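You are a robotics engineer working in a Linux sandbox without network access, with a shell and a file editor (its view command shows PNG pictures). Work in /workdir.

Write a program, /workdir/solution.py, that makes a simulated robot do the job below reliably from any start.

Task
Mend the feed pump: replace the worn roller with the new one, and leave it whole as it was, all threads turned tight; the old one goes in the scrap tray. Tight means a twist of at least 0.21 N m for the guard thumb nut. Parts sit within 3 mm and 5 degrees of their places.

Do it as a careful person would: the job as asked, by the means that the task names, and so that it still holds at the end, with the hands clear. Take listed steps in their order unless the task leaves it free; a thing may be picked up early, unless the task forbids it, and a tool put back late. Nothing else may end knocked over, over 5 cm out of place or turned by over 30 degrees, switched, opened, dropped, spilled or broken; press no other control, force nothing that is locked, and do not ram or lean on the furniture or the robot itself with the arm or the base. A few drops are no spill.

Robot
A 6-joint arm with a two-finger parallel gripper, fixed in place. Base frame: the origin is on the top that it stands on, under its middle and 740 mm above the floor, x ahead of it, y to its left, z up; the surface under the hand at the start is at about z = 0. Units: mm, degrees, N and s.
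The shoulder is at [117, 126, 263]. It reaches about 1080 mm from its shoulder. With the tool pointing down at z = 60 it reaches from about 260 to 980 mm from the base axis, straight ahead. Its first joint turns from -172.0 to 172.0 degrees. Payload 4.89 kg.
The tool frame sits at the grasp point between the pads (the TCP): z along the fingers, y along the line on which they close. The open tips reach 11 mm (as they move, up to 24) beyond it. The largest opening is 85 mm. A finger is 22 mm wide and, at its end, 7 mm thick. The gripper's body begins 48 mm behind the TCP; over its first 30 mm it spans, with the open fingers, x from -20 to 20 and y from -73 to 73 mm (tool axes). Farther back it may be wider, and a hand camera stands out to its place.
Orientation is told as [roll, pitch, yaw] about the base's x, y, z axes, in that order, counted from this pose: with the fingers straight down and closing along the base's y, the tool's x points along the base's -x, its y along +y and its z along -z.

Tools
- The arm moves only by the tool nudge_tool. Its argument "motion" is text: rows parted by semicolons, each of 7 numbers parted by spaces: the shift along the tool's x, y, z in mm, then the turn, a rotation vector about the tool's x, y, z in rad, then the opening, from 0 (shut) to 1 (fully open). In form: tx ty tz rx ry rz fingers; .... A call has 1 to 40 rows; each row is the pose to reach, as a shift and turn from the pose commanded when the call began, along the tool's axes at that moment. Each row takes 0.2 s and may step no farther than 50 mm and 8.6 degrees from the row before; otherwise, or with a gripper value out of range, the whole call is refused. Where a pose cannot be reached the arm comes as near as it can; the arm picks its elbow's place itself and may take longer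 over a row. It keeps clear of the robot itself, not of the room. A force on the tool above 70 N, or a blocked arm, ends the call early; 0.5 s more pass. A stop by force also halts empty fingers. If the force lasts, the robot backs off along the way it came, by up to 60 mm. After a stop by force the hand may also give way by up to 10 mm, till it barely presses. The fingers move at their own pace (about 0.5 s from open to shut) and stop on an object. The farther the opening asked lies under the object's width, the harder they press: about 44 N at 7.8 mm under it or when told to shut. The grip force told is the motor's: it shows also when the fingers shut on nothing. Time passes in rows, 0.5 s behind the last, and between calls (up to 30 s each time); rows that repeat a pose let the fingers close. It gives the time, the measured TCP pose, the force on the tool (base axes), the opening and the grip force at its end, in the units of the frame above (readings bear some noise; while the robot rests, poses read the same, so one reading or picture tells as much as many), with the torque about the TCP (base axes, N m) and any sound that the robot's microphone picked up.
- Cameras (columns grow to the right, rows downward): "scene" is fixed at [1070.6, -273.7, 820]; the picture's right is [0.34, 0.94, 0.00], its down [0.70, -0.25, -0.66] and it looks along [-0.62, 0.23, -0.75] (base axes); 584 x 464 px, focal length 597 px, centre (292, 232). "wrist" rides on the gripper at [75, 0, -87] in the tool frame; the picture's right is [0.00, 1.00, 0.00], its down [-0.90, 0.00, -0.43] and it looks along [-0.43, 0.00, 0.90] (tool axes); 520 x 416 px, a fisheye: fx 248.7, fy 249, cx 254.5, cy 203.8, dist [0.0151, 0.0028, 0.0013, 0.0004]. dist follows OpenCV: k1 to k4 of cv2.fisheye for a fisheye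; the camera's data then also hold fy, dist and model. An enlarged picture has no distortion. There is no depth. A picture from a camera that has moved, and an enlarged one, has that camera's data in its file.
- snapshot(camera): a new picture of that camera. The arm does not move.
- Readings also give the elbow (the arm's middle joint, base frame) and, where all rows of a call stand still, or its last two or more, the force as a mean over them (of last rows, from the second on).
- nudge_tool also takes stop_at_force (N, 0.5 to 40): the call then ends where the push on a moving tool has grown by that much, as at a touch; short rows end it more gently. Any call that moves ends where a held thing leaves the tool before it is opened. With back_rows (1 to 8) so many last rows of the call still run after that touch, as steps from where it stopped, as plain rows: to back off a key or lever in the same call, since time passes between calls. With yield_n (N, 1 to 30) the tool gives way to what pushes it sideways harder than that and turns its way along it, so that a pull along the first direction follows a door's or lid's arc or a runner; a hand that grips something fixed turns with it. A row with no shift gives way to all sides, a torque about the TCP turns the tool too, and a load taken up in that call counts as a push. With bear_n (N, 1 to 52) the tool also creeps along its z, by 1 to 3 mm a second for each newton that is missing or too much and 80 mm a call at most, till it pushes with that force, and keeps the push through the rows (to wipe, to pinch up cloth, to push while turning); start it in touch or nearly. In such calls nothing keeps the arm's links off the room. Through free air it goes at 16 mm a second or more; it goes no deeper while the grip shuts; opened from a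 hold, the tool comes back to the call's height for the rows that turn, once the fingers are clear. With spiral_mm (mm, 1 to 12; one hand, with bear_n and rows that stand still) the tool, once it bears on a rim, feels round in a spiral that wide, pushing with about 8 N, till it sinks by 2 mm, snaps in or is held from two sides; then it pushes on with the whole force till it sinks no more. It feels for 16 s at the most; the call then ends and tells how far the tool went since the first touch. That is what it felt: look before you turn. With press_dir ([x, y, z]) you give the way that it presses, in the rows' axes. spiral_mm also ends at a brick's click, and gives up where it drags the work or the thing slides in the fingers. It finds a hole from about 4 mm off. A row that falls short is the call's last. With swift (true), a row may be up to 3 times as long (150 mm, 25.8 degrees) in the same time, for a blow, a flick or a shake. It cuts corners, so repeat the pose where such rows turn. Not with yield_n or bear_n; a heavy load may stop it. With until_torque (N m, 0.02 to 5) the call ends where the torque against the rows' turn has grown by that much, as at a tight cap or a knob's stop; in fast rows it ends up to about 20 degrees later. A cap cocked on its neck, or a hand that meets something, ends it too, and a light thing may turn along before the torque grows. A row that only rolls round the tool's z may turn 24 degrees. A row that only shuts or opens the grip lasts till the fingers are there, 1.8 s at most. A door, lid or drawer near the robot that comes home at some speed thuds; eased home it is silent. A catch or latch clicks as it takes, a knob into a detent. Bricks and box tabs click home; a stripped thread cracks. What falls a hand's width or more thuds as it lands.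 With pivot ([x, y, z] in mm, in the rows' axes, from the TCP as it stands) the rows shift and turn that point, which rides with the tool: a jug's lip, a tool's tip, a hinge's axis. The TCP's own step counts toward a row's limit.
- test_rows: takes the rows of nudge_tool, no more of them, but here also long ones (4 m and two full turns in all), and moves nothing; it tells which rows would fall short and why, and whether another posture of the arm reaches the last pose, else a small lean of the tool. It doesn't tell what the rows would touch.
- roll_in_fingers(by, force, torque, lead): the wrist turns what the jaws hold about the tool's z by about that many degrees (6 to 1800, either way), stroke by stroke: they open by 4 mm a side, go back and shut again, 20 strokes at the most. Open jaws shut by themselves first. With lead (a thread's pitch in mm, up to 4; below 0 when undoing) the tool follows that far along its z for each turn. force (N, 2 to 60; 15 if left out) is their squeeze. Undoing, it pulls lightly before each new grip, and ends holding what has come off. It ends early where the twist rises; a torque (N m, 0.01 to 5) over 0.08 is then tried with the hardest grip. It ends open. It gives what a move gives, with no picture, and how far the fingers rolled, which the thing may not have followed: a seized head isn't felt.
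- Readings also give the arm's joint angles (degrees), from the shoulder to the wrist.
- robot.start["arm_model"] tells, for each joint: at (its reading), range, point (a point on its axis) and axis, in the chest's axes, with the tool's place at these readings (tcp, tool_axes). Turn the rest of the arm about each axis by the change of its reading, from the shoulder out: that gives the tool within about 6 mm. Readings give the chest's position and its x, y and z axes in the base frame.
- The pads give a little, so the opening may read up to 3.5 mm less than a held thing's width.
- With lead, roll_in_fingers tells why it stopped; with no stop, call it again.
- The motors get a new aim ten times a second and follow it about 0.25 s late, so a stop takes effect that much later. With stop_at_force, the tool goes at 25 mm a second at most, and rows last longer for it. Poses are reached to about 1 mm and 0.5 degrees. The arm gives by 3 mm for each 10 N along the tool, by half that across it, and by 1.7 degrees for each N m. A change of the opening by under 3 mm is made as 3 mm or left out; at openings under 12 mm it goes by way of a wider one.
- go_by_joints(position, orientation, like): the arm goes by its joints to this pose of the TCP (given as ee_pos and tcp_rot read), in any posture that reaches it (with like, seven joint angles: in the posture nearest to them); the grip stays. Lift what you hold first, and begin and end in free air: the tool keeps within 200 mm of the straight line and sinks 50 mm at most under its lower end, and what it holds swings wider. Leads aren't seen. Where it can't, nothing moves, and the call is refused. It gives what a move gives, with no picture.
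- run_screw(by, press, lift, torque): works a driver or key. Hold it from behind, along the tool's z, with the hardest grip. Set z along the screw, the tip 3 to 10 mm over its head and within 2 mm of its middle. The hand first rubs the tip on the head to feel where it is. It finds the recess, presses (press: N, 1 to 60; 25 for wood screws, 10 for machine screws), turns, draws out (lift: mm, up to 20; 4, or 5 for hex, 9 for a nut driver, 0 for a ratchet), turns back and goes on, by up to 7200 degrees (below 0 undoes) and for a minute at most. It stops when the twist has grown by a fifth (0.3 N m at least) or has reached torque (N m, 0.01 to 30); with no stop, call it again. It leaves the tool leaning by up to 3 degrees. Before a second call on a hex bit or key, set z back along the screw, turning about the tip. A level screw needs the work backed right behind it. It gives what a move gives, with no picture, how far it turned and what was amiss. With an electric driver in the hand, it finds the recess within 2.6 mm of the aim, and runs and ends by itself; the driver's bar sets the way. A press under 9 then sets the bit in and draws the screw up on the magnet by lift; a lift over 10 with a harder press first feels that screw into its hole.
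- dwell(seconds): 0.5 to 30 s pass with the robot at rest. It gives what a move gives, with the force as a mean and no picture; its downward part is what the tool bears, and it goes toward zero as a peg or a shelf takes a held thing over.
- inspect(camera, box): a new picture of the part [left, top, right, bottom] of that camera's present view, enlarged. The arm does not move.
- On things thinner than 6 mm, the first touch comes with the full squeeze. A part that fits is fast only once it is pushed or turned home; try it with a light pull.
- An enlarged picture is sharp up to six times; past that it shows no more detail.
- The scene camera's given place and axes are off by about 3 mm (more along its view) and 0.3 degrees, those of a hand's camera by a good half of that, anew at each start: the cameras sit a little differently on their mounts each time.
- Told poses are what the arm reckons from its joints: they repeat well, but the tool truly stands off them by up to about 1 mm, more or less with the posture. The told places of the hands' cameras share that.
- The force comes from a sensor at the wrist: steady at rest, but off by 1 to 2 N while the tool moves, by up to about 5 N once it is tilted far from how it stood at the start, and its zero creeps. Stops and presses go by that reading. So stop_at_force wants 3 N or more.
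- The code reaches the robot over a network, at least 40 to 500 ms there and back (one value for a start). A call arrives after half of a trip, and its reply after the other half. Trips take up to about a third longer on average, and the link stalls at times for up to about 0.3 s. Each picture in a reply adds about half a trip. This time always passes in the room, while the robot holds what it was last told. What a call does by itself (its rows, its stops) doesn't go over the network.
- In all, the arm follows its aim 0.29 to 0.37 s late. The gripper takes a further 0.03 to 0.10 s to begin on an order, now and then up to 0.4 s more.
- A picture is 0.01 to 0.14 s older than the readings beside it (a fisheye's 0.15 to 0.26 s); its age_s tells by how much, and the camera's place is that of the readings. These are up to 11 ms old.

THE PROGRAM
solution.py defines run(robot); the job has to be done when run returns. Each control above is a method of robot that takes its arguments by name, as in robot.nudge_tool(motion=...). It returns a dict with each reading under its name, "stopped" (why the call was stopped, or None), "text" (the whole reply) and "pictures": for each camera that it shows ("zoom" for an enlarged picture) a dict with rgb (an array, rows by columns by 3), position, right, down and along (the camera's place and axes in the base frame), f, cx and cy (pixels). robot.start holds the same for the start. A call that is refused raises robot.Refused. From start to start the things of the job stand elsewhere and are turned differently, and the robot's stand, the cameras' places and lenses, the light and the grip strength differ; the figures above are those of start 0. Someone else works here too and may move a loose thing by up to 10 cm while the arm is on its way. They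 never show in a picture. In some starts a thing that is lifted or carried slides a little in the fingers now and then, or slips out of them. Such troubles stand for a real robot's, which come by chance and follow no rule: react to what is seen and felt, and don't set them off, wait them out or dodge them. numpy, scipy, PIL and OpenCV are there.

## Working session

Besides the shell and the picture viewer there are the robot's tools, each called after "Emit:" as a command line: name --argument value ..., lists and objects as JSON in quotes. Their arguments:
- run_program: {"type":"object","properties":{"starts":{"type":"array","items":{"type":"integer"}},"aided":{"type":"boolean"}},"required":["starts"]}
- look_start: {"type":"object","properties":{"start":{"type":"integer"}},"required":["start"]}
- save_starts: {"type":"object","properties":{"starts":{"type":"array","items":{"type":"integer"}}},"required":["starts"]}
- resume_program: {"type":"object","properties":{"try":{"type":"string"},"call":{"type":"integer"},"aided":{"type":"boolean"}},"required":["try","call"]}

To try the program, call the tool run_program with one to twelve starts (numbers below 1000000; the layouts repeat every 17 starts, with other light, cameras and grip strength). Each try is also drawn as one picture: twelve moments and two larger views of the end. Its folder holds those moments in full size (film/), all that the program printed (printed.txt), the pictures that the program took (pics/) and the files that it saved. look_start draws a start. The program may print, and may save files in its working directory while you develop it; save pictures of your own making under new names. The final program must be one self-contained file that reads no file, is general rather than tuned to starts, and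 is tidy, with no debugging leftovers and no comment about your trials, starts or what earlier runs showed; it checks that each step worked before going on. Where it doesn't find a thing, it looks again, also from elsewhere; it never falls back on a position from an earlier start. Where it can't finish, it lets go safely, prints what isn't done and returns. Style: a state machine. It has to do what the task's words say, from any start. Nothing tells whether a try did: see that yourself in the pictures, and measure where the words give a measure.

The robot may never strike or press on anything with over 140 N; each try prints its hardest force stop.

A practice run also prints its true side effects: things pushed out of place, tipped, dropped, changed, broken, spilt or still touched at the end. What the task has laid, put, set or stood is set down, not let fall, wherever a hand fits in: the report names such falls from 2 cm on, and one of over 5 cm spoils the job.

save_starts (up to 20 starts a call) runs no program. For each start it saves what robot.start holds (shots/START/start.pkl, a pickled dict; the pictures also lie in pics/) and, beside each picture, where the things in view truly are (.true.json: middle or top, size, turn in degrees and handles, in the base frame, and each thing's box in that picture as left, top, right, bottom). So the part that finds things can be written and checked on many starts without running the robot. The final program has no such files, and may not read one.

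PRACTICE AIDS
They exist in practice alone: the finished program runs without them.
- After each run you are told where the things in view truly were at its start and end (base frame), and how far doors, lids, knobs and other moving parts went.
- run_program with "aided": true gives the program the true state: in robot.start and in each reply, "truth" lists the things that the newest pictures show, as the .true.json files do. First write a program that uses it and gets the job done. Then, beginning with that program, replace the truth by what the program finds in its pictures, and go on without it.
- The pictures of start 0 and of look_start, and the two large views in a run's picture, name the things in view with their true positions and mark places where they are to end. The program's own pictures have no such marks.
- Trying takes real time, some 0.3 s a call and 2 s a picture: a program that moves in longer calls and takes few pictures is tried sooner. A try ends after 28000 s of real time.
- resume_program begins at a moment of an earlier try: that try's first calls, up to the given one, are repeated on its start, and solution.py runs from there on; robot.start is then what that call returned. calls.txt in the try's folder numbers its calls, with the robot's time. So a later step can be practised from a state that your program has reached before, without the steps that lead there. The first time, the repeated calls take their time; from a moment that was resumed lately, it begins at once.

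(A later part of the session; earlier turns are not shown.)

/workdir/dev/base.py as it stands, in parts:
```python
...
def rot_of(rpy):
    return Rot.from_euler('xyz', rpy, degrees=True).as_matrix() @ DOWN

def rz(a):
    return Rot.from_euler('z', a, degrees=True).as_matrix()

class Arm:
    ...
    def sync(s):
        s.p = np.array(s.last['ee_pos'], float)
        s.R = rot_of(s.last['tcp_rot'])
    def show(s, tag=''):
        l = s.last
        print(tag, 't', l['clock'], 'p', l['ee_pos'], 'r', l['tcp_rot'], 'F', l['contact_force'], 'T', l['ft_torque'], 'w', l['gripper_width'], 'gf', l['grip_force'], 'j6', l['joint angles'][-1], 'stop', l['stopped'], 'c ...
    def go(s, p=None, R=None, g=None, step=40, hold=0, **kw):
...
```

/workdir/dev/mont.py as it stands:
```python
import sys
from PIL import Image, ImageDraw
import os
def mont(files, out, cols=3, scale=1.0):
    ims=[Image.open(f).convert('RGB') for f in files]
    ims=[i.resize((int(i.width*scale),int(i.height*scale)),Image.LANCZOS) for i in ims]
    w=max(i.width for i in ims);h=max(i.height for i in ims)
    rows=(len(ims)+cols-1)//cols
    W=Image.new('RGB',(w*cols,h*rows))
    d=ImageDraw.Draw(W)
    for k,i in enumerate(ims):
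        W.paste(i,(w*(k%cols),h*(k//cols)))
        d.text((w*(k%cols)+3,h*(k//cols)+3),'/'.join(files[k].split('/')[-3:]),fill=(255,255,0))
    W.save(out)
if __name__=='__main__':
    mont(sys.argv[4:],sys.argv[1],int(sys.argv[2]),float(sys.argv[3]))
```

View /tmp/m.png

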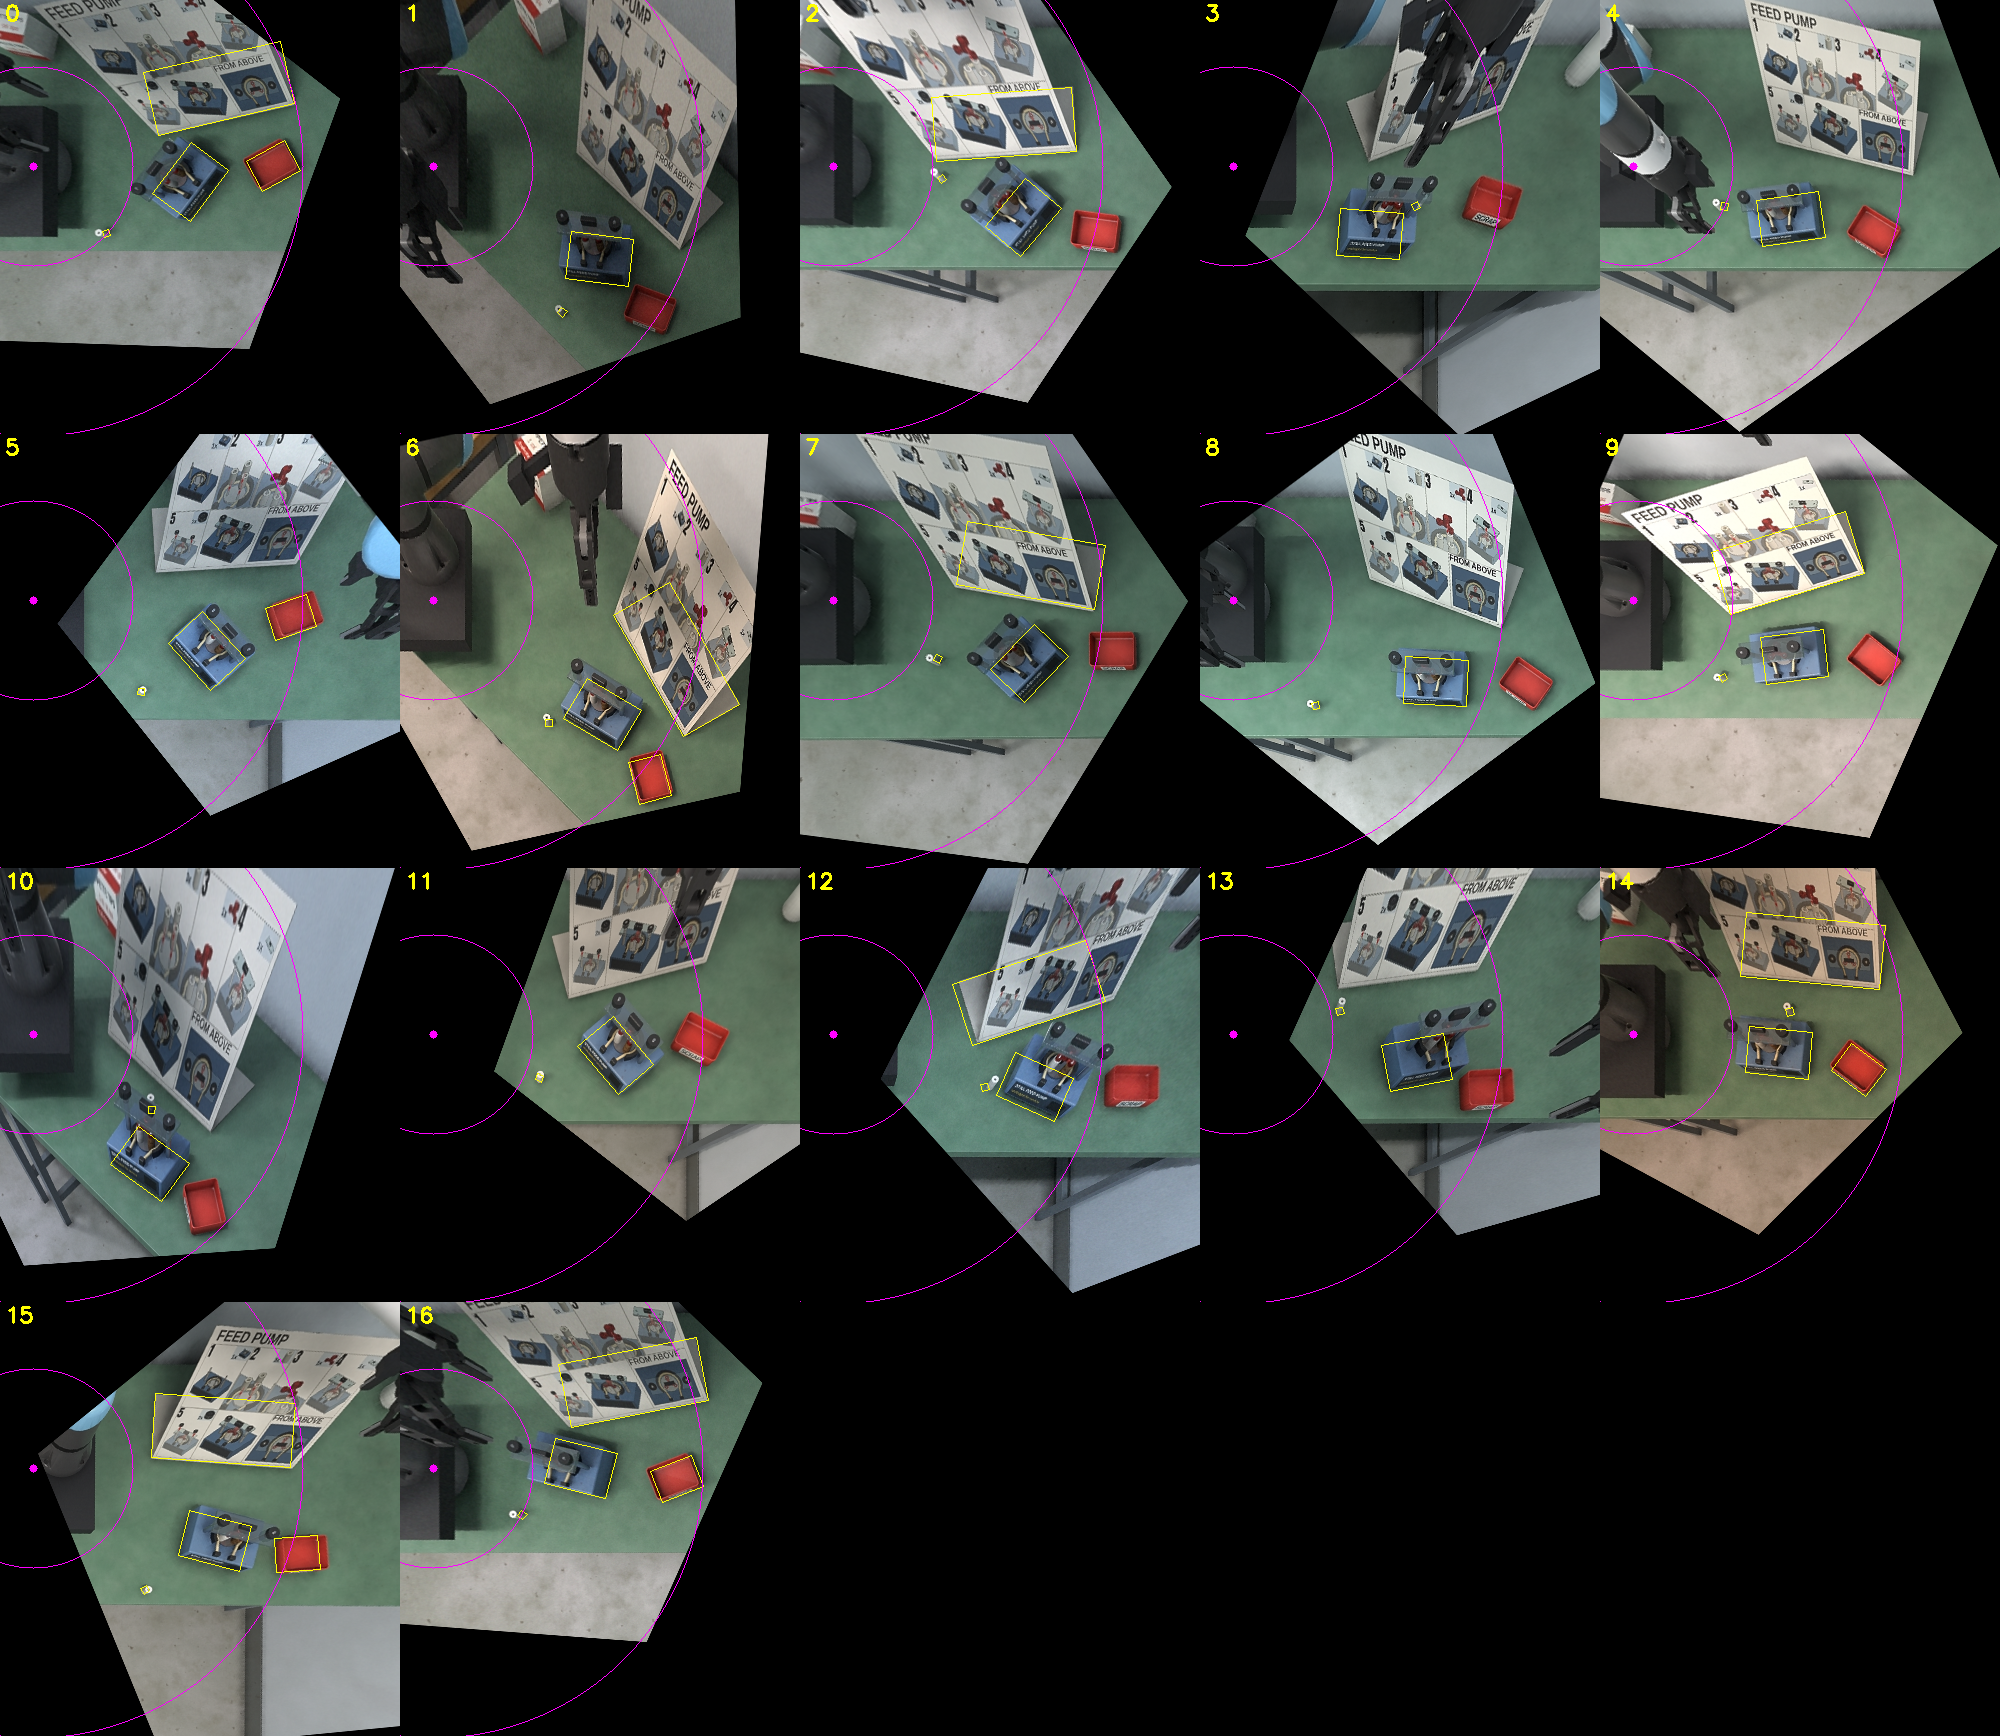

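```bash
cd /workdir; cat runs/004_start2/calls.txt; cat dev/base.py > solution.py; cat >> solution.py <<'EOF'

def tr(r, name):
    return [(t['centre'], t['yaw'], t['tilt']) for t in r['truth'] if name in t['name'] and 'centre' in t]

def run(robot):
    a = Arm(robot)
    a.g = 0
    c = np.array([569.3, -153, 0]); yaw = 50
    Z = lambda z: np.array([0, 0, z])
    BOX = [190, 190, 320, 320]
    def look(tag, box=BOX):
        r = robot.inspect(camera='wrist', box=box)
        print('LOOK', tag)
        return r
    def put(xy, z, R, g):
        a.go([a.p[0], a.p[1], 215])
        a.go([xy[0], xy[1], 215], R); a.show('over')
        a.go([xy[0], xy[1], z + 8]); a.show('above')
        a.go([xy[0], xy[1], z - 6], step=2, stop_at_force=4); a.show('touch'); print(a.last['text'])
        look('set')
        a.go(g=g, hold=1); a.show('open')
        a.go(a.p + Z(40)); look('left', [190, 160, 320, 290])
        a.go([xy[0], xy[1], 215])
    a.go(a.p + Z(25)); a.show(); look('nut lifted')
    put((430, -260), 28, rot_of([0, 0, 0]), 46/85)
    n = c + rz(yaw) @ [66, 0, 0]
    a.go(n + Z(215), rot_of([0, 0, yaw]))
    a.go(n + Z(148), hold=1); a.show()
    for k in range(4):
        r = a.last = robot.roll_in_fingers(by=-1800, lead=-1.25, force=40)
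        a.show(); print(r['fingers rolled'], r['strokes'], tr(r, 'nut'))
        if r['grip_force'] > 3: break
    a.sync(); a.g = 0
    put((375, -260), 28, rot_of([0, 0, 0]), 46/85)
    a.go(c + Z(215), rot_of([0, 0, yaw]), g=32/85)
    look('guard', [150, 100, 360, 310]); robot.snapshot(camera='wrist')
    a.go(c + Z(148), hold=1); a.show()
    a.go(g=0, hold=2); a.show('guard gripped')
    look('guard gripped', [150, 130, 360, 340]); robot.snapshot(camera='wrist')
    a.go(c + Z(178), step=3, stop_at_force=15); a.show('guard lifted')
    look('guard lifted', [150, 130, 360, 340]); r = robot.snapshot(camera='wrist'); print(tr(r, 'guard'))
    put((310, -190), 36, rot_of([0, 0, 70]), 32/85)
    a.go(c + Z(215), rot_of([0, 0, yaw]), g=32/85)
    look('spider', [150, 100, 360, 310]); robot.snapshot(camera='wrist')
    a.go(c + Z(150)); look('spider', [190, 160, 320, 290])
    a.go(c + Z(120), hold=1); a.show()
    a.go(g=0, hold=2); a.show('spider gripped')
    look('spider gripped', [180, 170, 330, 320])
    a.go(c + Z(140), step=3, stop_at_force=15); a.show('spider lifted')
    r = look('spider lifted', [180, 170, 330, 320]); print(tr(r, 'spider'))
    put((430, -130), 34, rot_of([0, 0, 0]), 32/85)
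    a.go(c + Z(215), rot_of([0, 0, yaw]), g=32/85)
    a.go(c + Z(160)); look('rollers', [190, 160, 320, 290]); r = robot.snapshot(camera='scene'); print(r['truth'])
    robot.inspect(camera='scene', box=[270, 200, 390, 310])
EOF
```

```text
1 2.2 s nudge_tool
2 2.5 s inspect
3 4.4 s nudge_tool
4 4.7 s snapshot
5 5.0 s inspect
6 5.3 s inspect
7 69.3 s roll_in_fingers
8 69.5 s inspect
9 132.7 s roll_in_fingers
10 132.9 s inspect
11 193.2 s roll_in_fingers
12 193.4 s inspect
13 193.8 s inspect
```

Emit:
resume_program --try "runs/004_start2" --call 11 --aided true

```text
start 2: the program ran to its end; ended at 475 s after 68 calls; force stops 0; side effects: none; picture: runs/005_start2/film.png
truly, at the start (base frame, mm): feed pump drive middle [570.0, -153.0, 69.0], turned 50.0 degrees; roller middle [554.0, -139.0, 73.0], turned 50.0 degrees; roller middle [567.0, -173.0, 73.0], turned 50.0 degrees; roller middle [326.0, -37.0, 13.0], turned 36.0 degrees; rotor spider middle [566.0, -149.0, 97.0], turned 50.0 degrees; rotor guard middle [570.0, -153.0, 125.0], turned 50.0 degrees; guard thumb nut middle [528.0, -203.0, 128.0], turned 50.0 degrees; guard thumb nut middle [612.0, -102.0, 128.0], turned 50.0 degrees; worn roller middle [590.0, -145.0, 73.0], turned 50.0 degrees; scrap tray inside top [793.0, -205.0, 4.0], turned -7.0 degrees; feed pump leaflet middle [512.0, 127.0, 133.0], turned 4.0 degrees
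truly, at the end (base frame, mm): feed pump drive middle [569.0, -152.0, 69.0], turned 50.0 degrees; roller middle [553.0, -139.0, 73.0], turned 50.0 degrees; roller middle [566.0, -173.0, 73.0], turned 50.0 degrees; roller middle [326.0, -37.0, 13.0], turned 36.0 degrees; rotor spider middle [431.0, -125.0, 11.0], turned 0.0 degrees; rotor guard middle [311.0, -189.0, 13.0], turned 70.0 degrees; guard thumb nut middle [431.0, -261.0, 8.0], turned 2.0 degrees; guard thumb nut middle [374.0, -261.0, 8.0], turned 1.0 degrees; worn roller middle [589.0, -145.0, 73.0], turned 50.0 degrees; scrap tray inside top [793.0, -205.0, 4.0], turned -7.0 degrees; scrap tray middle [793.0, -205.0, 15.0], turned -7.0 degrees; feed pump leaflet middle [512.0, 127.0, 133.0], turned 4.0 degrees
by as much as was asked; the commanded pose now lies on the row's line, as far along as the tool got cmd [ 430.  -130.2   33.9]
clock: 464.4
ee_pos: [430.0, -130.2, 33.9]
tcp_rot: [0.2, -0.1, 0.0]
contact_force: [-1.0, -0.2, 1.7]
ft_torque: [-0.02, -0.18, 0.02]
gripper_width: 17.9
grip_force: 43.8
joint angles: [-39.5, 23.0, 0.0, 141.8, 164.7, 89.8, -39.5]
elbow: [192.0, -100.0, 654.1]
joints allow a turn about the tool's z of: [210.0, -130.0]
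chest position: [0.1, -0.0, 262.9]
chest axes: [[1.0, 0.0, 0.0], [0.0, 1.0, 0.0], [0.0, 0.0, 1.0]]
stopped in row 6: the force on the tool changed by as much as was asked; the commanded pose now lies on the row's line, as far along as the tool got
LOOK set
open t 466.3 p [429.9, -130.2, 33.8] r [0.2, -0.1, 0.0] F [-1.7, -0.3, 1.4] T [0.03, -0.25, 0.02] w 32.5 gf 0.0 j6 -39.5 stop None cmd [ 430.  -130.2   33.9]
LOOK left
LOOK rollers
[{'name': 'feed pump drive', 'centre': [569.0, -152.0, 69.0], 'size': [190.0, 140.0, 137.0], 'yaw': 50.0, 'tilt': 0, 'foot_top_z': [0.0, 137.0]}, {'name': 'roller', 'centre': [553.0, -139.0, 73.0], 'size': [20.0, 20.0, 26.0], 'yaw': 50.0, 'tilt': 0, 'foot_top_z': [60.0, 86.0]}, {'name': 'roller', 'centre': [566.0, -173.0, 73.0], 'size': [20.0, 20.0, 26.0], 'yaw': 50.0, 'tilt': 0, 'foot_top_z': [60.0, 86.0]}, {'name': 'roller', 'centre': [326.0, -37.0, 13.0], 'size': [20.0, 20.0, 26.0], 'yaw': 36.0, 'tilt': 0, 'foot_top_z': [0.0, 26.0]}, {'name': 'rotor spider', 'centre': [431.0, -125.0, 11.0], 'size': [52.0, 47.0, 22.0], 'yaw': 0.0, 'tilt': 0, 'foot_top_z': [0.0, 22.0]}, {'name': 'rotor guard', 'centre': [311.0, -189.0, 13.0], 'size': [164.0, 58.0, 25.0], 'yaw': 70.0, 'tilt': 0, 'foot_top_z': [0.0, 25.0]}, {'name': 'guard thumb nut', 'centre': [431.0, -261.0, 8.0], 'size': [30.0, 30.0, 16.0], 'yaw': 2.0, 'tilt': 0, 'foot_top_z': [0.0, 16.0]}, {'name': 'guard thumb nut', 'centre': [374.0, -261.0, 8.0], 'size': [30.0, 30.0, 16.0], 'yaw': 1.0, 'tilt': 0, 'foot_top_z': [0.0, 16.0]}, {'name': 'worn roller', 'centre': [589.0, -145.0, 73.0], 'size': [20.0, 20.0, 26.0], 'yaw': 50.0, 'tilt': 0, 'foot_top_z': [60.0, 86.0]}, {'name': 'scrap tray inside', 'top': [793.0, -205.0, 4.0], 'size': [120.0, 90.0], 'yaw': -7.0}, {'name': 'scrap tray', 'centre':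 [793.0, -205.0, 15.0], 'size': [130.0, 100.0, 30.0], 'yaw': -7.0, 'tilt': 0, 'foot_top_z': [0.0, 30.0]}, {'name': 'feed pump leaflet', 'centre': [512.0, 127.0, 133.0], 'size': [420.0, 193.0, 265.0], 'yaw': 4.0, 'tilt': 0, 'foot_top_z': [0.0, 265.0]}]
```

```bash
cd /workdir; grep -vE "^(clock|ee_pos|tcp_rot|contact|ft_|gripper_w|grip_f|joint|elbow|chest|stopped|\[\{)" runs/005_start2/printed.txt | cut -c1-190; ls runs/005_start2/pics/*.png; python3 dev/mont.py /tmp/m.png 4 0.9 $(ls runs/005_start2/pics/*.png | tail -n 20)
```

```text
 t 194.2 p [527.2, -203.3, 185.8] r [0.5, 0.1, 109.7] F [-1.4, 1.3, -0.2] T [-0.2, -0.18, 0.0] w 29.9 gf 43.6 j6 -148.2 stop None cmd [ 527.2 -203.3  185.5]
LOOK nut lifted
over t 199.4 p [429.8, -260.4, 215.2] r [-0.1, 0.0, 0.2] F [-1.7, -0.7, 0.0] T [0.1, -0.22, 0.01] w 29.9 gf 44.2 j6 -52.6 stop None cmd [ 430. -260.  215.]
above t 201.3 p [430.0, -259.9, 36.2] r [-0.1, 0.0, 0.3] F [-0.8, -0.2, 0.0] T [0.02, -0.12, 0.02] w 29.9 gf 43.6 j6 -52.6 stop None cmd [ 430. -260.   36.]
touch t 203.3 p [430.4, -260.0, 28.2] r [-0.1, 0.0, 0.3] F [-1.0, -0.9, 0.6] T [0.1, -0.15, 0.01] w 29.9 gf 44.3 j6 -52.6 stop stopped in row 6: the force on the tool changed by as much as w
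LOOK set
open t 205.2 p [430.3, -260.0, 28.2] r [-0.1, 0.0, 0.3] F [-1.3, -0.2, 0.5] T [0.01, -0.18, 0.01] w 45.5 gf 0.1 j6 -52.6 stop None cmd [ 430.4 -260.    28.2]
LOOK left
 t 212.2 p [612.3, -103.1, 148.5] r [0.2, -0.1, 49.9] F [-1.3, 0.8, 0.8] T [-0.11, -0.18, 0.0] w 45.5 gf 0.1 j6 -74.3 stop None cmd [ 611.7 -102.4  148. ]
 t 277.3 p [612.0, -101.2, 152.3] r [0.8, -0.7, 129.1] F [-1.1, -0.3, 0.8] T [0.02, -0.15, -0.01] w 44.7 gf 0.0 j6 -153.2 stop None cmd [ 611.7 -102.4  148. ]
-800.0 5 [([431.0, -261.0, 8.0], 2.0, 0), ([612.0, -102.0, 131.0], 130.0, 0)]
 t 345.1 p [611.8, -100.7, 155.3] r [0.6, -0.5, 129.1] F [-0.6, 0.5, 0.6] T [-0.09, -0.09, 0.01] w 44.7 gf 0.1 j6 -153.2 stop None cmd [ 611.7 -102.4  148. ]
-720.0 5 [([431.0, -261.0, 8.0], 2.0, 0), ([612.0, -101.0, 133.0], 131.0, 0)]
 t 408.5 p [611.7, -100.4, 162.4] r [0.9, -0.5, 129.0] F [-0.4, 0.3, 0.6] T [-0.05, -0.05, 0.01] w 29.9 gf 44.0 j6 -152.9 stop it has come off its thread and is still held cmd [ 611.7 -102.4
-720.0 5 [([431.0, -261.0, 8.0], 2.0, 0), ([611.0, -101.0, 141.0], 130.0, 1)]
over t 414.1 p [375.5, -260.3, 215.1] r [0.1, 0.0, 0.2] F [-0.1, -0.1, 0.0] T [-0.01, -0.01, 0.01] w 29.9 gf 43.5 j6 -59.0 stop None cmd [ 375. -260.  215.]
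above t 416.0 p [374.6, -260.3, 36.2] r [0.1, 0.0, 0.3] F [-1.7, -0.3, 0.2] T [0.03, -0.25, 0.02] w 29.9 gf 44.0 j6 -59.1 stop None cmd [ 375. -260.   36.]
touch t 417.9 p [374.9, -260.6, 29.9] r [0.1, 0.0, 0.3] F [-1.7, 0.1, 1.0] T [-0.05, -0.27, 0.03] w 29.9 gf 43.3 j6 -59.1 stop stopped in row 6: the force on the tool changed by as much as w
LOOK set
open t 419.7 p [374.9, -260.6, 29.8] r [0.1, 0.0, -0.2] F [-1.8, -0.1, 0.3] T [-0.01, -0.26, 0.02] w 45.5 gf 0.0 j6 -58.6 stop None cmd [ 374.9 -260.6   29.9]
LOOK left
LOOK guard
 t 427.6 p [569.9, -153.2, 147.9] r [0.0, 0.1, 49.7] F [-1.3, -0.7, 0.3] T [0.08, -0.16, 0.03] w 31.7 gf 0.0 j6 -80.9 stop None cmd [ 569.3 -153.   148. ]
guard gripped t 429.3 p [569.6, -152.9, 147.7] r [0.1, 0.1, 49.9] F [-3.1, 0.9, 0.2] T [0.14, -0.17, 0.15] w 14.0 gf 44.3 j6 -81.1 stop None cmd [ 569.3 -153.   148. ]
LOOK guard gripped
guard lifted t 432.9 p [570.0, -153.2, 177.5] r [-0.1, 0.1, 49.6] F [-1.4, -0.4, -1.2] T [0.04, -0.2, 0.02] w 14.0 gf 44.0 j6 -80.9 stop None cmd [ 569.3 -153.   178. ]
LOOK guard lifted
[([571.0, -153.0, 155.0], 50.0, 0), ([431.0, -261.0, 8.0], 2.0, 0), ([374.0, -261.0, 8.0], 1.0, 0)]
over t 437.1 p [310.7, -188.7, 214.6] r [-0.1, 0.3, 69.8] F [-0.6, 0.2, -1.2] T [-0.04, -0.08, 0.02] w 14.0 gf 44.0 j6 -131.9 stop None cmd [ 310. -190.  215.]
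above t 439.0 p [310.2, -188.9, 43.9] r [-0.1, 0.3, 69.7] F [-1.1, -0.5, -0.2] T [0.05, -0.15, 0.01] w 14.0 gf 44.0 j6 -132.0 stop None cmd [ 310. -190.   44.]
touch t 441.1 p [311.0, -189.3, 36.0] r [-0.2, 0.2, 69.7] F [-1.1, -0.8, 0.5] T [0.07, -0.14, 0.02] w 14.0 gf 43.7 j6 -132.0 stop stopped in row 6: the force on the tool changed by as much a
LOOK set
open t 442.9 p [310.8, -189.0, 35.7] r [0.0, 0.2, 69.8] F [-1.2, -0.6, 0.4] T [0.06, -0.16, 0.02] w 32.0 gf 0.0 j6 -131.9 stop None cmd [ 311.  -189.3   36. ]
LOOK left
LOOK spider
LOOK spider
 t 452.1 p [569.3, -152.5, 119.8] r [0.2, 0.1, 50.1] F [-1.1, -0.1, 0.4] T [0.01, -0.15, 0.03] w 32.0 gf 0.0 j6 -81.3 stop None cmd [ 569.3 -153.   120. ]
spider gripped t 453.8 p [569.3, -152.5, 119.9] r [0.1, 0.2, 50.1] F [-0.9, -0.4, 0.9] T [0.04, -0.13, 0.02] w 17.9 gf 43.8 j6 -81.3 stop None cmd [ 569.3 -153.   120. ]
LOOK spider gripped
spider lifted t 456.5 p [569.0, -152.4, 139.4] r [0.1, 0.1, 50.1] F [-0.5, 0.4, 0.0] T [-0.07, -0.06, 0.02] w 17.9 gf 44.0 j6 -81.3 stop None cmd [ 569.3 -153.   140. ]
LOOK spider lifted
[([565.0, -149.0, 117.0], 50.0, 0)]
over t 460.6 p [429.9, -129.8, 214.4] r [0.2, 0.0, -0.1] F [-0.6, -0.4, 0.2] T [0.03, -0.09, 0.03] w 17.9 gf 43.6 j6 -39.4 stop None cmd [ 430. -130.  215.]
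above t 462.4 p [429.3, -129.7, 41.4] r [0.2, -0.1, 0.0] F [-1.4, -0.3, -0.1] T [0.03, -0.22, 0.03] w 17.9 gf 43.6 j6 -39.5 stop None cmd [ 430. -130.   42.]
touch t 464.4 p [430.0, -130.2, 33.9] r [0.2, -0.1, 0.0] F [-1.0, -0.2, 1.7] T [-0.02, -0.18, 0.02] w 17.9 gf 43.8 j6 -39.5 stop stopped in row 6: the force on the tool changed by as much as
LOOK set
open t 466.3 p [429.9, -130.2, 33.8] r [0.2, -0.1, 0.0] F [-1.7, -0.3, 1.4] T [0.03, -0.25, 0.02] w 32.5 gf 0.0 j6 -39.5 stop None cmd [ 430.  -130.2   33.9]
LOOK left
LOOK rollers
runs/005_start2/pics/018_zoom.png
runs/005_start2/pics/023_zoom.png
runs/005_start2/pics/027_zoom.png
runs/005_start2/pics/041_zoom.png
runs/005_start2/pics/044_zoom.png
runs/005_start2/pics/047_zoom.png
runs/005_start2/pics/048_wrist.png
runs/005_start2/pics/051_zoom.png
runs/005_start2/pics/052_wrist.png
runs/005_start2/pics/055_zoom.png
runs/005_start2/pics/056_wrist.png
runs/005_start2/pics/061_zoom.png
runs/005_start2/pics/064_zoom.png
runs/005_start2/pics/067_zoom.png
runs/005_start2/pics/068_wrist.png
runs/005_start2/pics/070_zoom.png
runs/005_start2/pics/073_zoom.png
runs/005_start2/pics/076_zoom.png
runs/005_start2/pics/081_zoom.png
runs/005_start2/pics/084_zoom.png
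runs/005_start2/pics/088_zoom.png
runs/005_start2/pics/089_scene.png
runs/005_start2/pics/090_zoom.png
```

View /tmp/m.png

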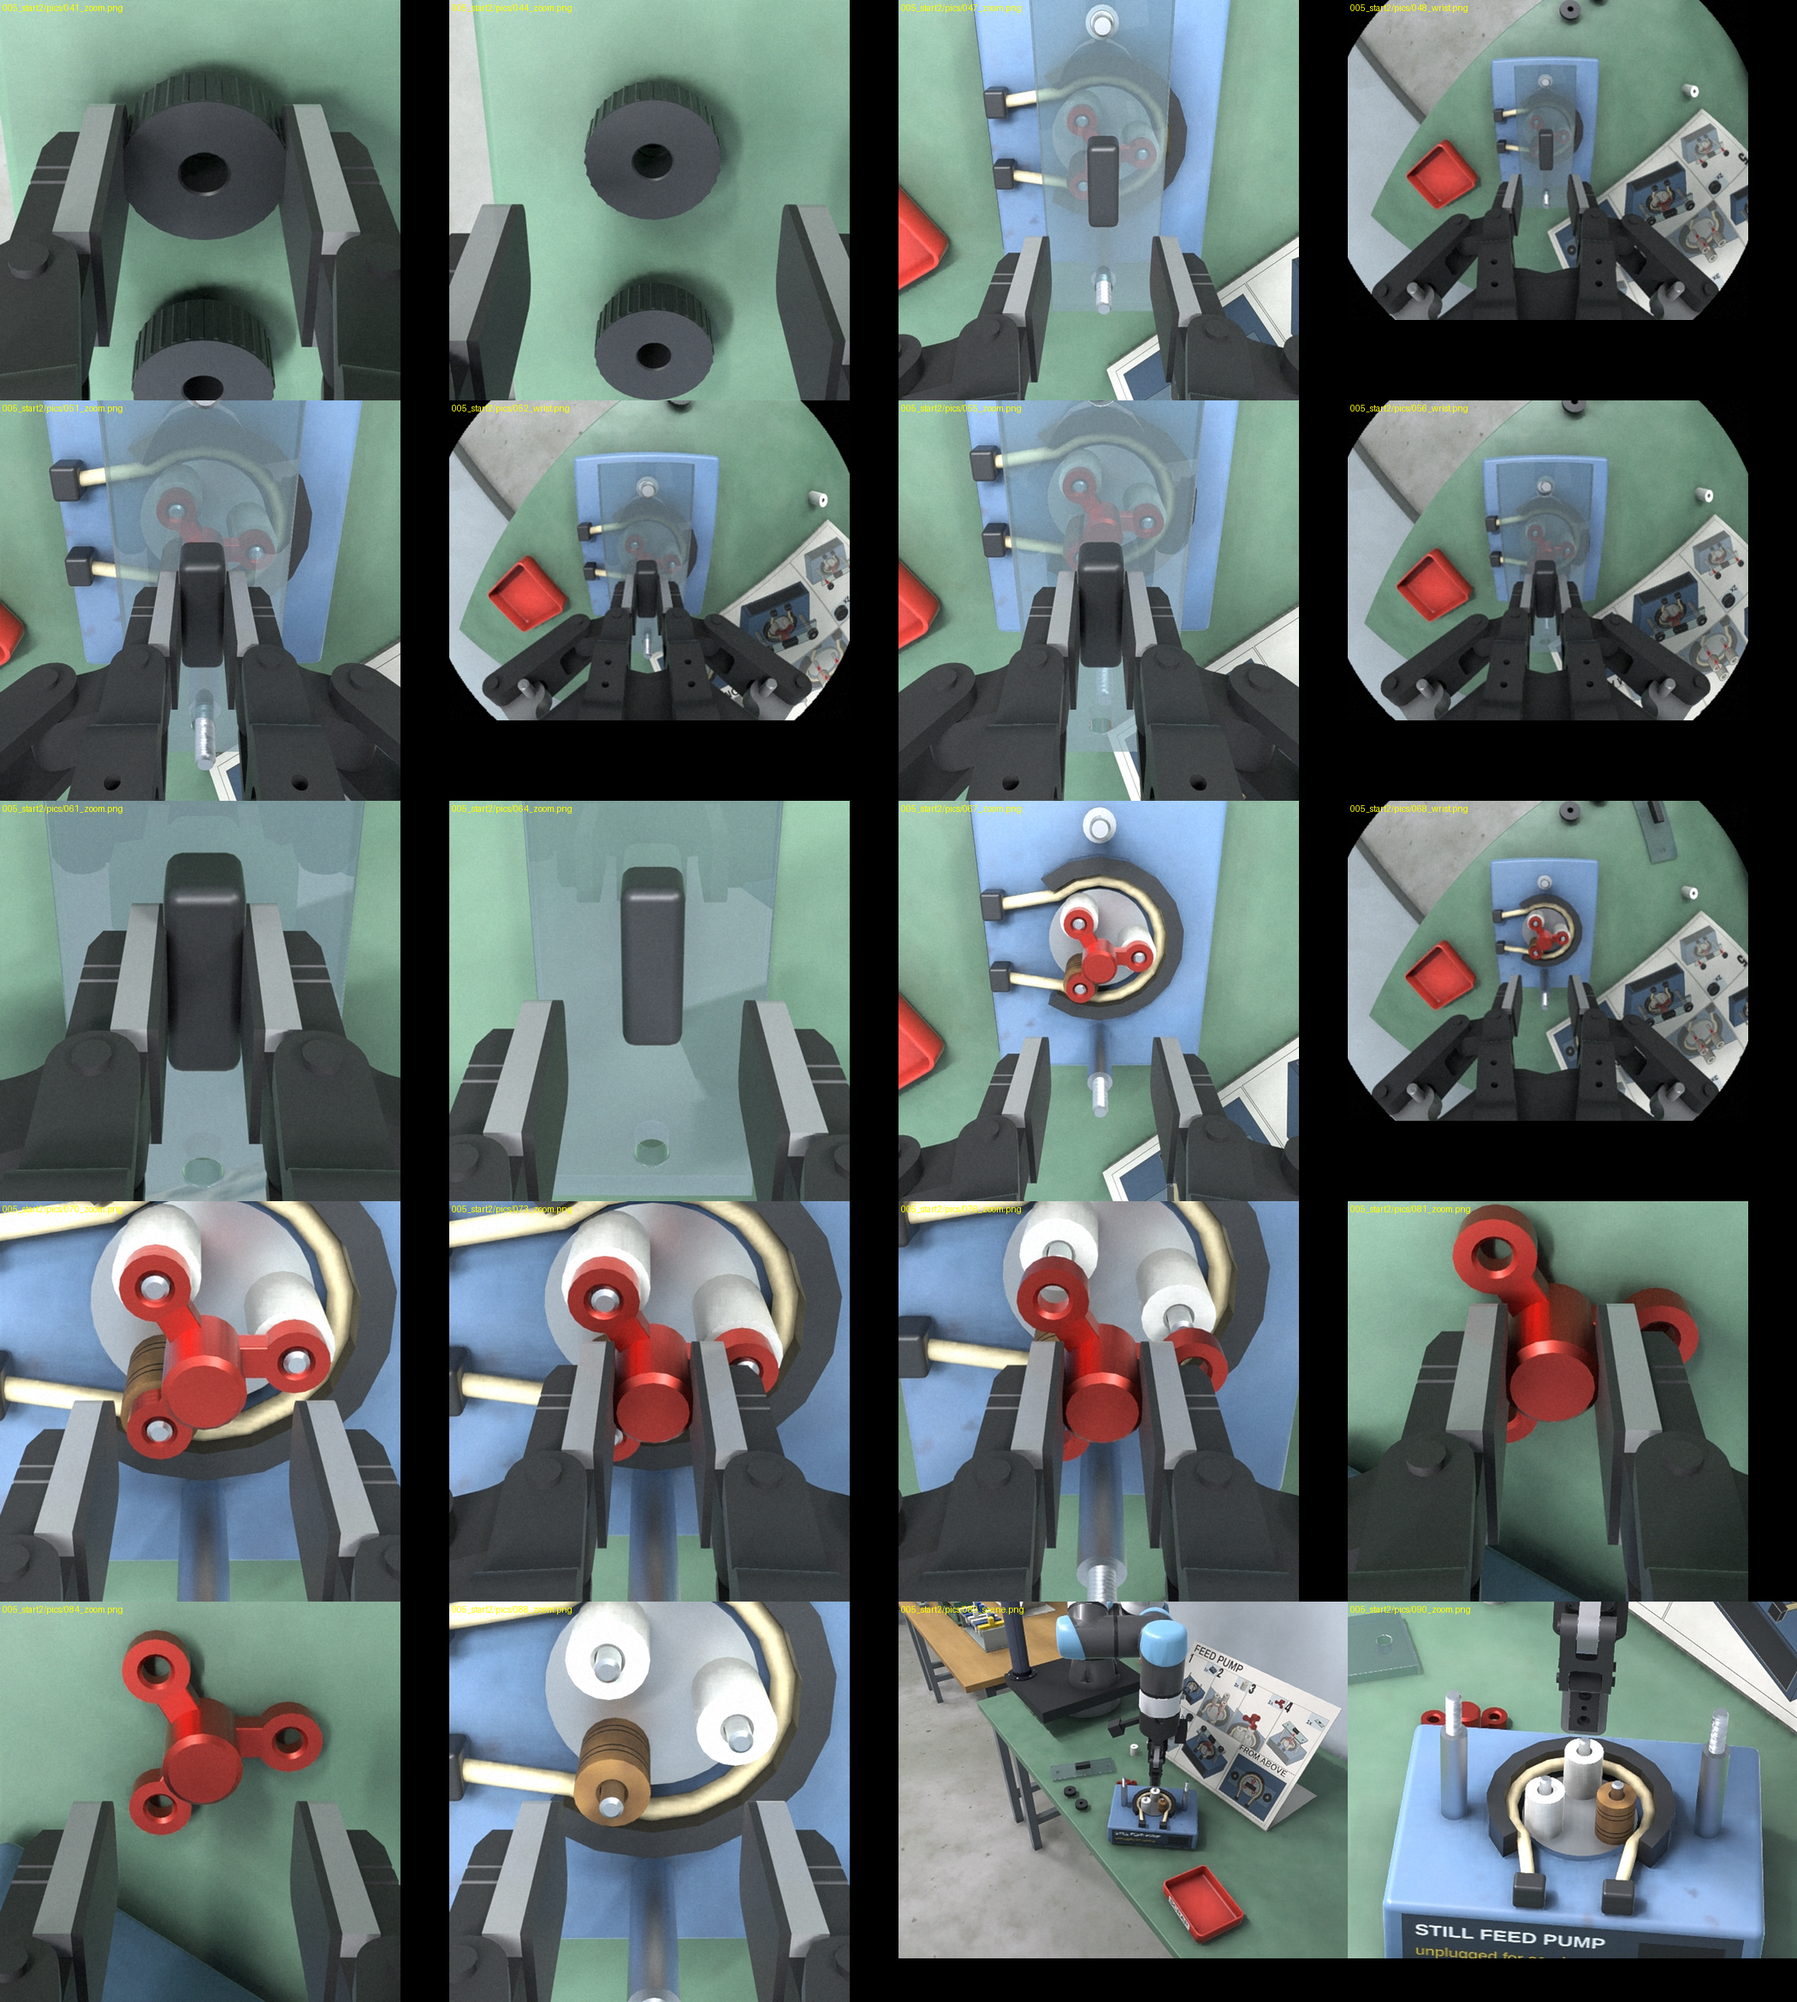

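```bash
cd /workdir; cat >> dev/base.py <<'EOF'
    def rows(s, rows, **kw):
        """rows: (dz down, roll deg, g) relative to the present command."""
        txt = '; '.join('0 0 %.3f 0 0 %.5f %.4f' % (dz, math.radians(r), g) for dz, r, g in rows)
        s.last = s.r.nudge_tool(motion=txt, **kw)
        s.g = rows[-1][2]
        if s.last['stopped']:
            s.sync()
        else:
            s.p = s.p + s.R @ [0, 0, rows[-1][0]]
            s.R = s.R @ rz(rows[-1][1])
        return s.last
    def exact(s, p, R, n=3):
        s.go(p, R)
        for k in range(n):
            s.sync()
            e = np.array(p) - s.p
            w = np.degrees(Rot.from_matrix(R @ s.R.T).as_rotvec())
            print('   err', e.round(2), w.round(2))
            if np.abs(e).max() < 0.25 and np.abs(w).max() < 0.25:
                break
            s.go(p, R)
    def j6(s):
        return s.last['joint angles'][-1]

def tr(r, name):
    return [(t['centre'], t['yaw'], t['tilt']) for t in r['truth'] if name in t['name'] and 'centre' in t]
Z = lambda z: np.array([0, 0, z])
EOF
cat dev/base.py > solution.py; cat >> solution.py <<'EOF'

def run(robot):
    a = Arm(robot)
    c = np.array([569.6, -152.8, 0]); yaw = 50
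    n = c + rz(yaw) @ [-66, 0, 0]
    OPEN = 38/85
    a.go(n + Z(200), g=OPEN)
    d = 160 - a.j6(); m = math.ceil(abs(d)/23)
    a.rows([(0, d*k/m, OPEN) for k in range(1, m+1)]); a.show()
    a.exact(n + Z(148), a.R); a.show()
    a.rows([(0, 0, 0)]); a.show('shut')
    for k in range(6):
        a.rows([(-0.017, -5, 0)]); a.show('undo 5')
    for k in range(8):
        d = -160 - a.j6(); m = math.ceil(abs(d)/23)
        a.rows([(d*k/m*1.25/360, d*k/m, 0) for k in range(1, m+1)]); a.show('stroke')
        f0 = a.last['contact_force'][2]
        if k >= 4:
            a.rows([(-1.5, 0, 0)]); a.show('pull')
            if a.last['contact_force'][2] > f0 - 2 and a.last['contact_force'][2] > -2:
                break
            a.rows([(1.5, 0, 0)])
        d = 160 - a.j6(); m = math.ceil(abs(d)/23)
        a.rows([(0, 0, OPEN)] + [(0, d*k/m, OPEN) for k in range(1, m+1)] + [(0, d, OPEN), (0, d, 0)]); a.show('back')
    p = a.p.copy()
    a.go(p + Z(15), step=3, stop_at_force=8); a.show('lift')
    r = robot.inspect(camera='wrist', box=[190, 190, 320, 320]); print(tr(r, 'nut'))
    a.go(p + Z(-6), step=2, stop_at_force=4); a.show('down')
    r = robot.inspect(camera='wrist', box=[190, 190, 320, 320]); print(tr(r, 'nut'))
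    for k in range(9):
        d = 160 - a.j6(); m = math.ceil(abs(d)/23)
        a.rows([(d*k/m*1.25/360, d*k/m, 0) for k in range(1, m+1)], until_torque=0.1); a.show('on')
        print(tr(a.last, 'nut'))
        if a.last['stopped']:
            break
        d = -160 - a.j6(); m = math.ceil(abs(d)/23)
        a.rows([(0, 0, OPEN)] + [(0, d*k/m, OPEN) for k in range(1, m+1)] + [(0, d, OPEN), (0, d, 0)]); a.show('back')
    print(a.last['text'])
    for k in range(16):
        a.rows([(0.01, 3, 0)]); a.show('tight 3')
        if 'crack' in a.last['text']: print(a.last['text'])
        if abs(a.last['ft_torque'][2]) > 0.9: break
    r = robot.inspect(camera='wrist', box=[190, 190, 320, 320]); print(tr(r, 'nut'))
EOF
```

```text
(no output)
```

Emit:
run_program --starts '[2]' --aided true

```text
start 2: the program ran to its end; ended at 164 s after 64 calls; force stops 0; side effects: hp nut0 is still touched; picture: runs/006_start2/film.png
truly, at the start (base frame, mm): feed pump drive middle [570.0, -153.0, 69.0], turned 50.0 degrees; roller middle [554.0, -139.0, 73.0], turned 50.0 degrees; roller middle [567.0, -173.0, 73.0], turned 50.0 degrees; roller middle [326.0, -37.0, 13.0], turned 36.0 degrees; rotor spider middle [566.0, -149.0, 97.0], turned 50.0 degrees; rotor guard middle [570.0, -153.0, 125.0], turned 50.0 degrees; guard thumb nut middle [528.0, -203.0, 128.0], turned 50.0 degrees; guard thumb nut middle [612.0, -102.0, 128.0], turned 50.0 degrees; worn roller middle [590.0, -145.0, 73.0], turned 50.0 degrees; scrap tray inside top [793.0, -205.0, 4.0], turned -7.0 degrees; feed pump leaflet middle [512.0, 127.0, 133.0], turned 4.0 degrees
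truly, at the end (base frame, mm): feed pump drive middle [570.0, -153.0, 69.0], turned 50.0 degrees; roller middle [554.0, -139.0, 73.0], turned 50.0 degrees; roller middle [566.0, -173.0, 73.0], turned 50.0 degrees; rotor spider middle [566.0, -149.0, 97.0], turned 50.0 degrees; rotor guard middle [570.0, -153.0, 125.0], turned 50.0 degrees; guard thumb nut middle [528.0, -203.0, 128.0], turned 65.0 degrees; guard thumb nut middle [612.0, -102.0, 128.0], turned 50.0 degrees; worn roller middle [589.0, -145.0, 73.0], turned 50.0 degrees; scrap tray inside top [793.0, -205.0, 4.0], turned -7.0 degrees; scrap tray middle [793.0, -205.0, 15.0], turned -7.0 degrees; feed pump leaflet middle [512.0, 127.0, 133.0], turned 4.0 degrees
-0.1, -158.8] F [-0.9, -0.7, 0.2] T [0.13, -0.16, 0.35] w 27.6 gf 44.0 j6 120.1 stop None cmd [ 527.8 -202.7  148.3]
tight 3 t 148.4 p [527.8, -202.7, 148.3] r [0.0, 0.0, -161.7] F [-0.5, 0.3, 0.6] T [-0.05, -0.14, 0.42] w 27.6 gf 44.0 j6 123.0 stop None cmd [ 527.8 -202.7  148.3]
tight 3 t 149.5 p [527.8, -202.7, 148.3] r [0.0, 0.0, -164.4] F [-1.4, 0.4, 0.0] T [-0.12, -0.18, 0.49] w 27.6 gf 44.3 j6 125.8 stop None cmd [ 527.8 -202.7  148.3]
tight 3 t 150.7 p [527.8, -202.7, 148.3] r [0.0, 0.0, -167.5] F [-1.7, -0.1, 0.5] T [0.11, -0.24, 0.52] w 27.6 gf 44.2 j6 128.8 stop None cmd [ 527.8 -202.7  148.3]
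tight 3 t 151.7 p [527.8, -202.8, 148.3] r [-0.1, 0.0, -170.5] F [-1.1, 0.1, 0.2] T [-0.4, -0.13, 0.45] w 28.1 gf 43.5 j6 131.8 stop None cmd [ 527.8 -202.7  148.2]
tight 3 t 152.8 p [527.9, -202.8, 148.2] r [-0.1, 0.0, -173.3] F [-1.0, -0.1, 1.3] T [0.17, -0.17, 0.55] w 28.1 gf 44.4 j6 134.6 stop None cmd [ 527.8 -202.7  148.2]
tight 3 t 154.0 p [527.9, -202.8, 148.2] r [-0.1, 0.0, -176.2] F [-0.6, 0.8, 0.7] T [-0.34, 0.0, 0.73] w 28.1 gf 43.9 j6 137.4 stop None cmd [ 527.8 -202.7  148.2]
tight 3 t 155.2 p [527.9, -202.8, 148.1] r [-0.1, 0.0, -179.0] F [-0.8, -0.1, 1.1] T [-0.42, 0.04, 0.62] w 28.1 gf 44.0 j6 140.2 stop None cmd [ 527.8 -202.7  148.2]
tight 3 t 156.2 p [527.9, -202.8, 148.1] r [-0.2, 0.0, 177.9] F [-1.6, 0.7, 1.6] T [-0.21, -0.16, 0.87] w 28.1 gf 43.4 j6 143.3 stop None cmd [ 527.8 -202.7  148.2]
tight 3 t 157.4 p [528.0, -202.8, 148.0] r [-0.2, 0.0, 175.2] F [-1.4, -1.1, 0.3] T [0.11, -0.2, 0.78] w 28.3 gf 44.1 j6 146.0 stop None cmd [ 527.8 -202.7  148.2]
tight 3 t 158.5 p [528.0, -202.8, 148.0] r [-0.1, 0.0, 171.9] F [-0.5, 0.0, -0.2] T [-0.05, -0.02, 0.75] w 28.9 gf 43.8 j6 149.4 stop None cmd [ 527.8 -202.7  148.2]
tight 3 t 159.6 p [528.1, -202.9, 147.9] r [-0.2, 0.0, 168.8] F [-1.2, -0.2, -0.8] T [0.01, -0.23, 0.62] w 29.1 gf 44.1 j6 152.4 stop None cmd [ 527.8 -202.7  148.2]
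tight 3 t 161.6 p [528.0, -202.9, 147.9] r [-0.1, -0.1, 165.0] F [-1.8, -0.7, 0.3] T [0.3, -0.37, 0.27] w 29.6 gf 43.6 j6 156.3 stop None cmd [ 527.8 -202.7  148.2]
tight 3 t 162.7 p [528.2, -202.9, 148.0] r [-0.1, 0.0, 162.6] F [-2.0, -0.3, 0.7] T [-0.06, -0.29, 0.6] w 29.6 gf 44.0 j6 158.7 stop None cmd [ 527.8 -202.7  148.2]
tight 3 t 163.8 p [528.2, -203.0, 148.1] r [-0.1, 0.0, 159.4] F [-1.5, -0.5, 0.5] T [-0.13, -0.1, 0.44] w 29.9 gf 43.4 j6 161.8 stop None cmd [ 527.8 -202.7  148.1]
[([528.0, -203.0, 128.0], 65.0, 0), ([612.0, -102.0, 128.0], 50.0, 0)]
```

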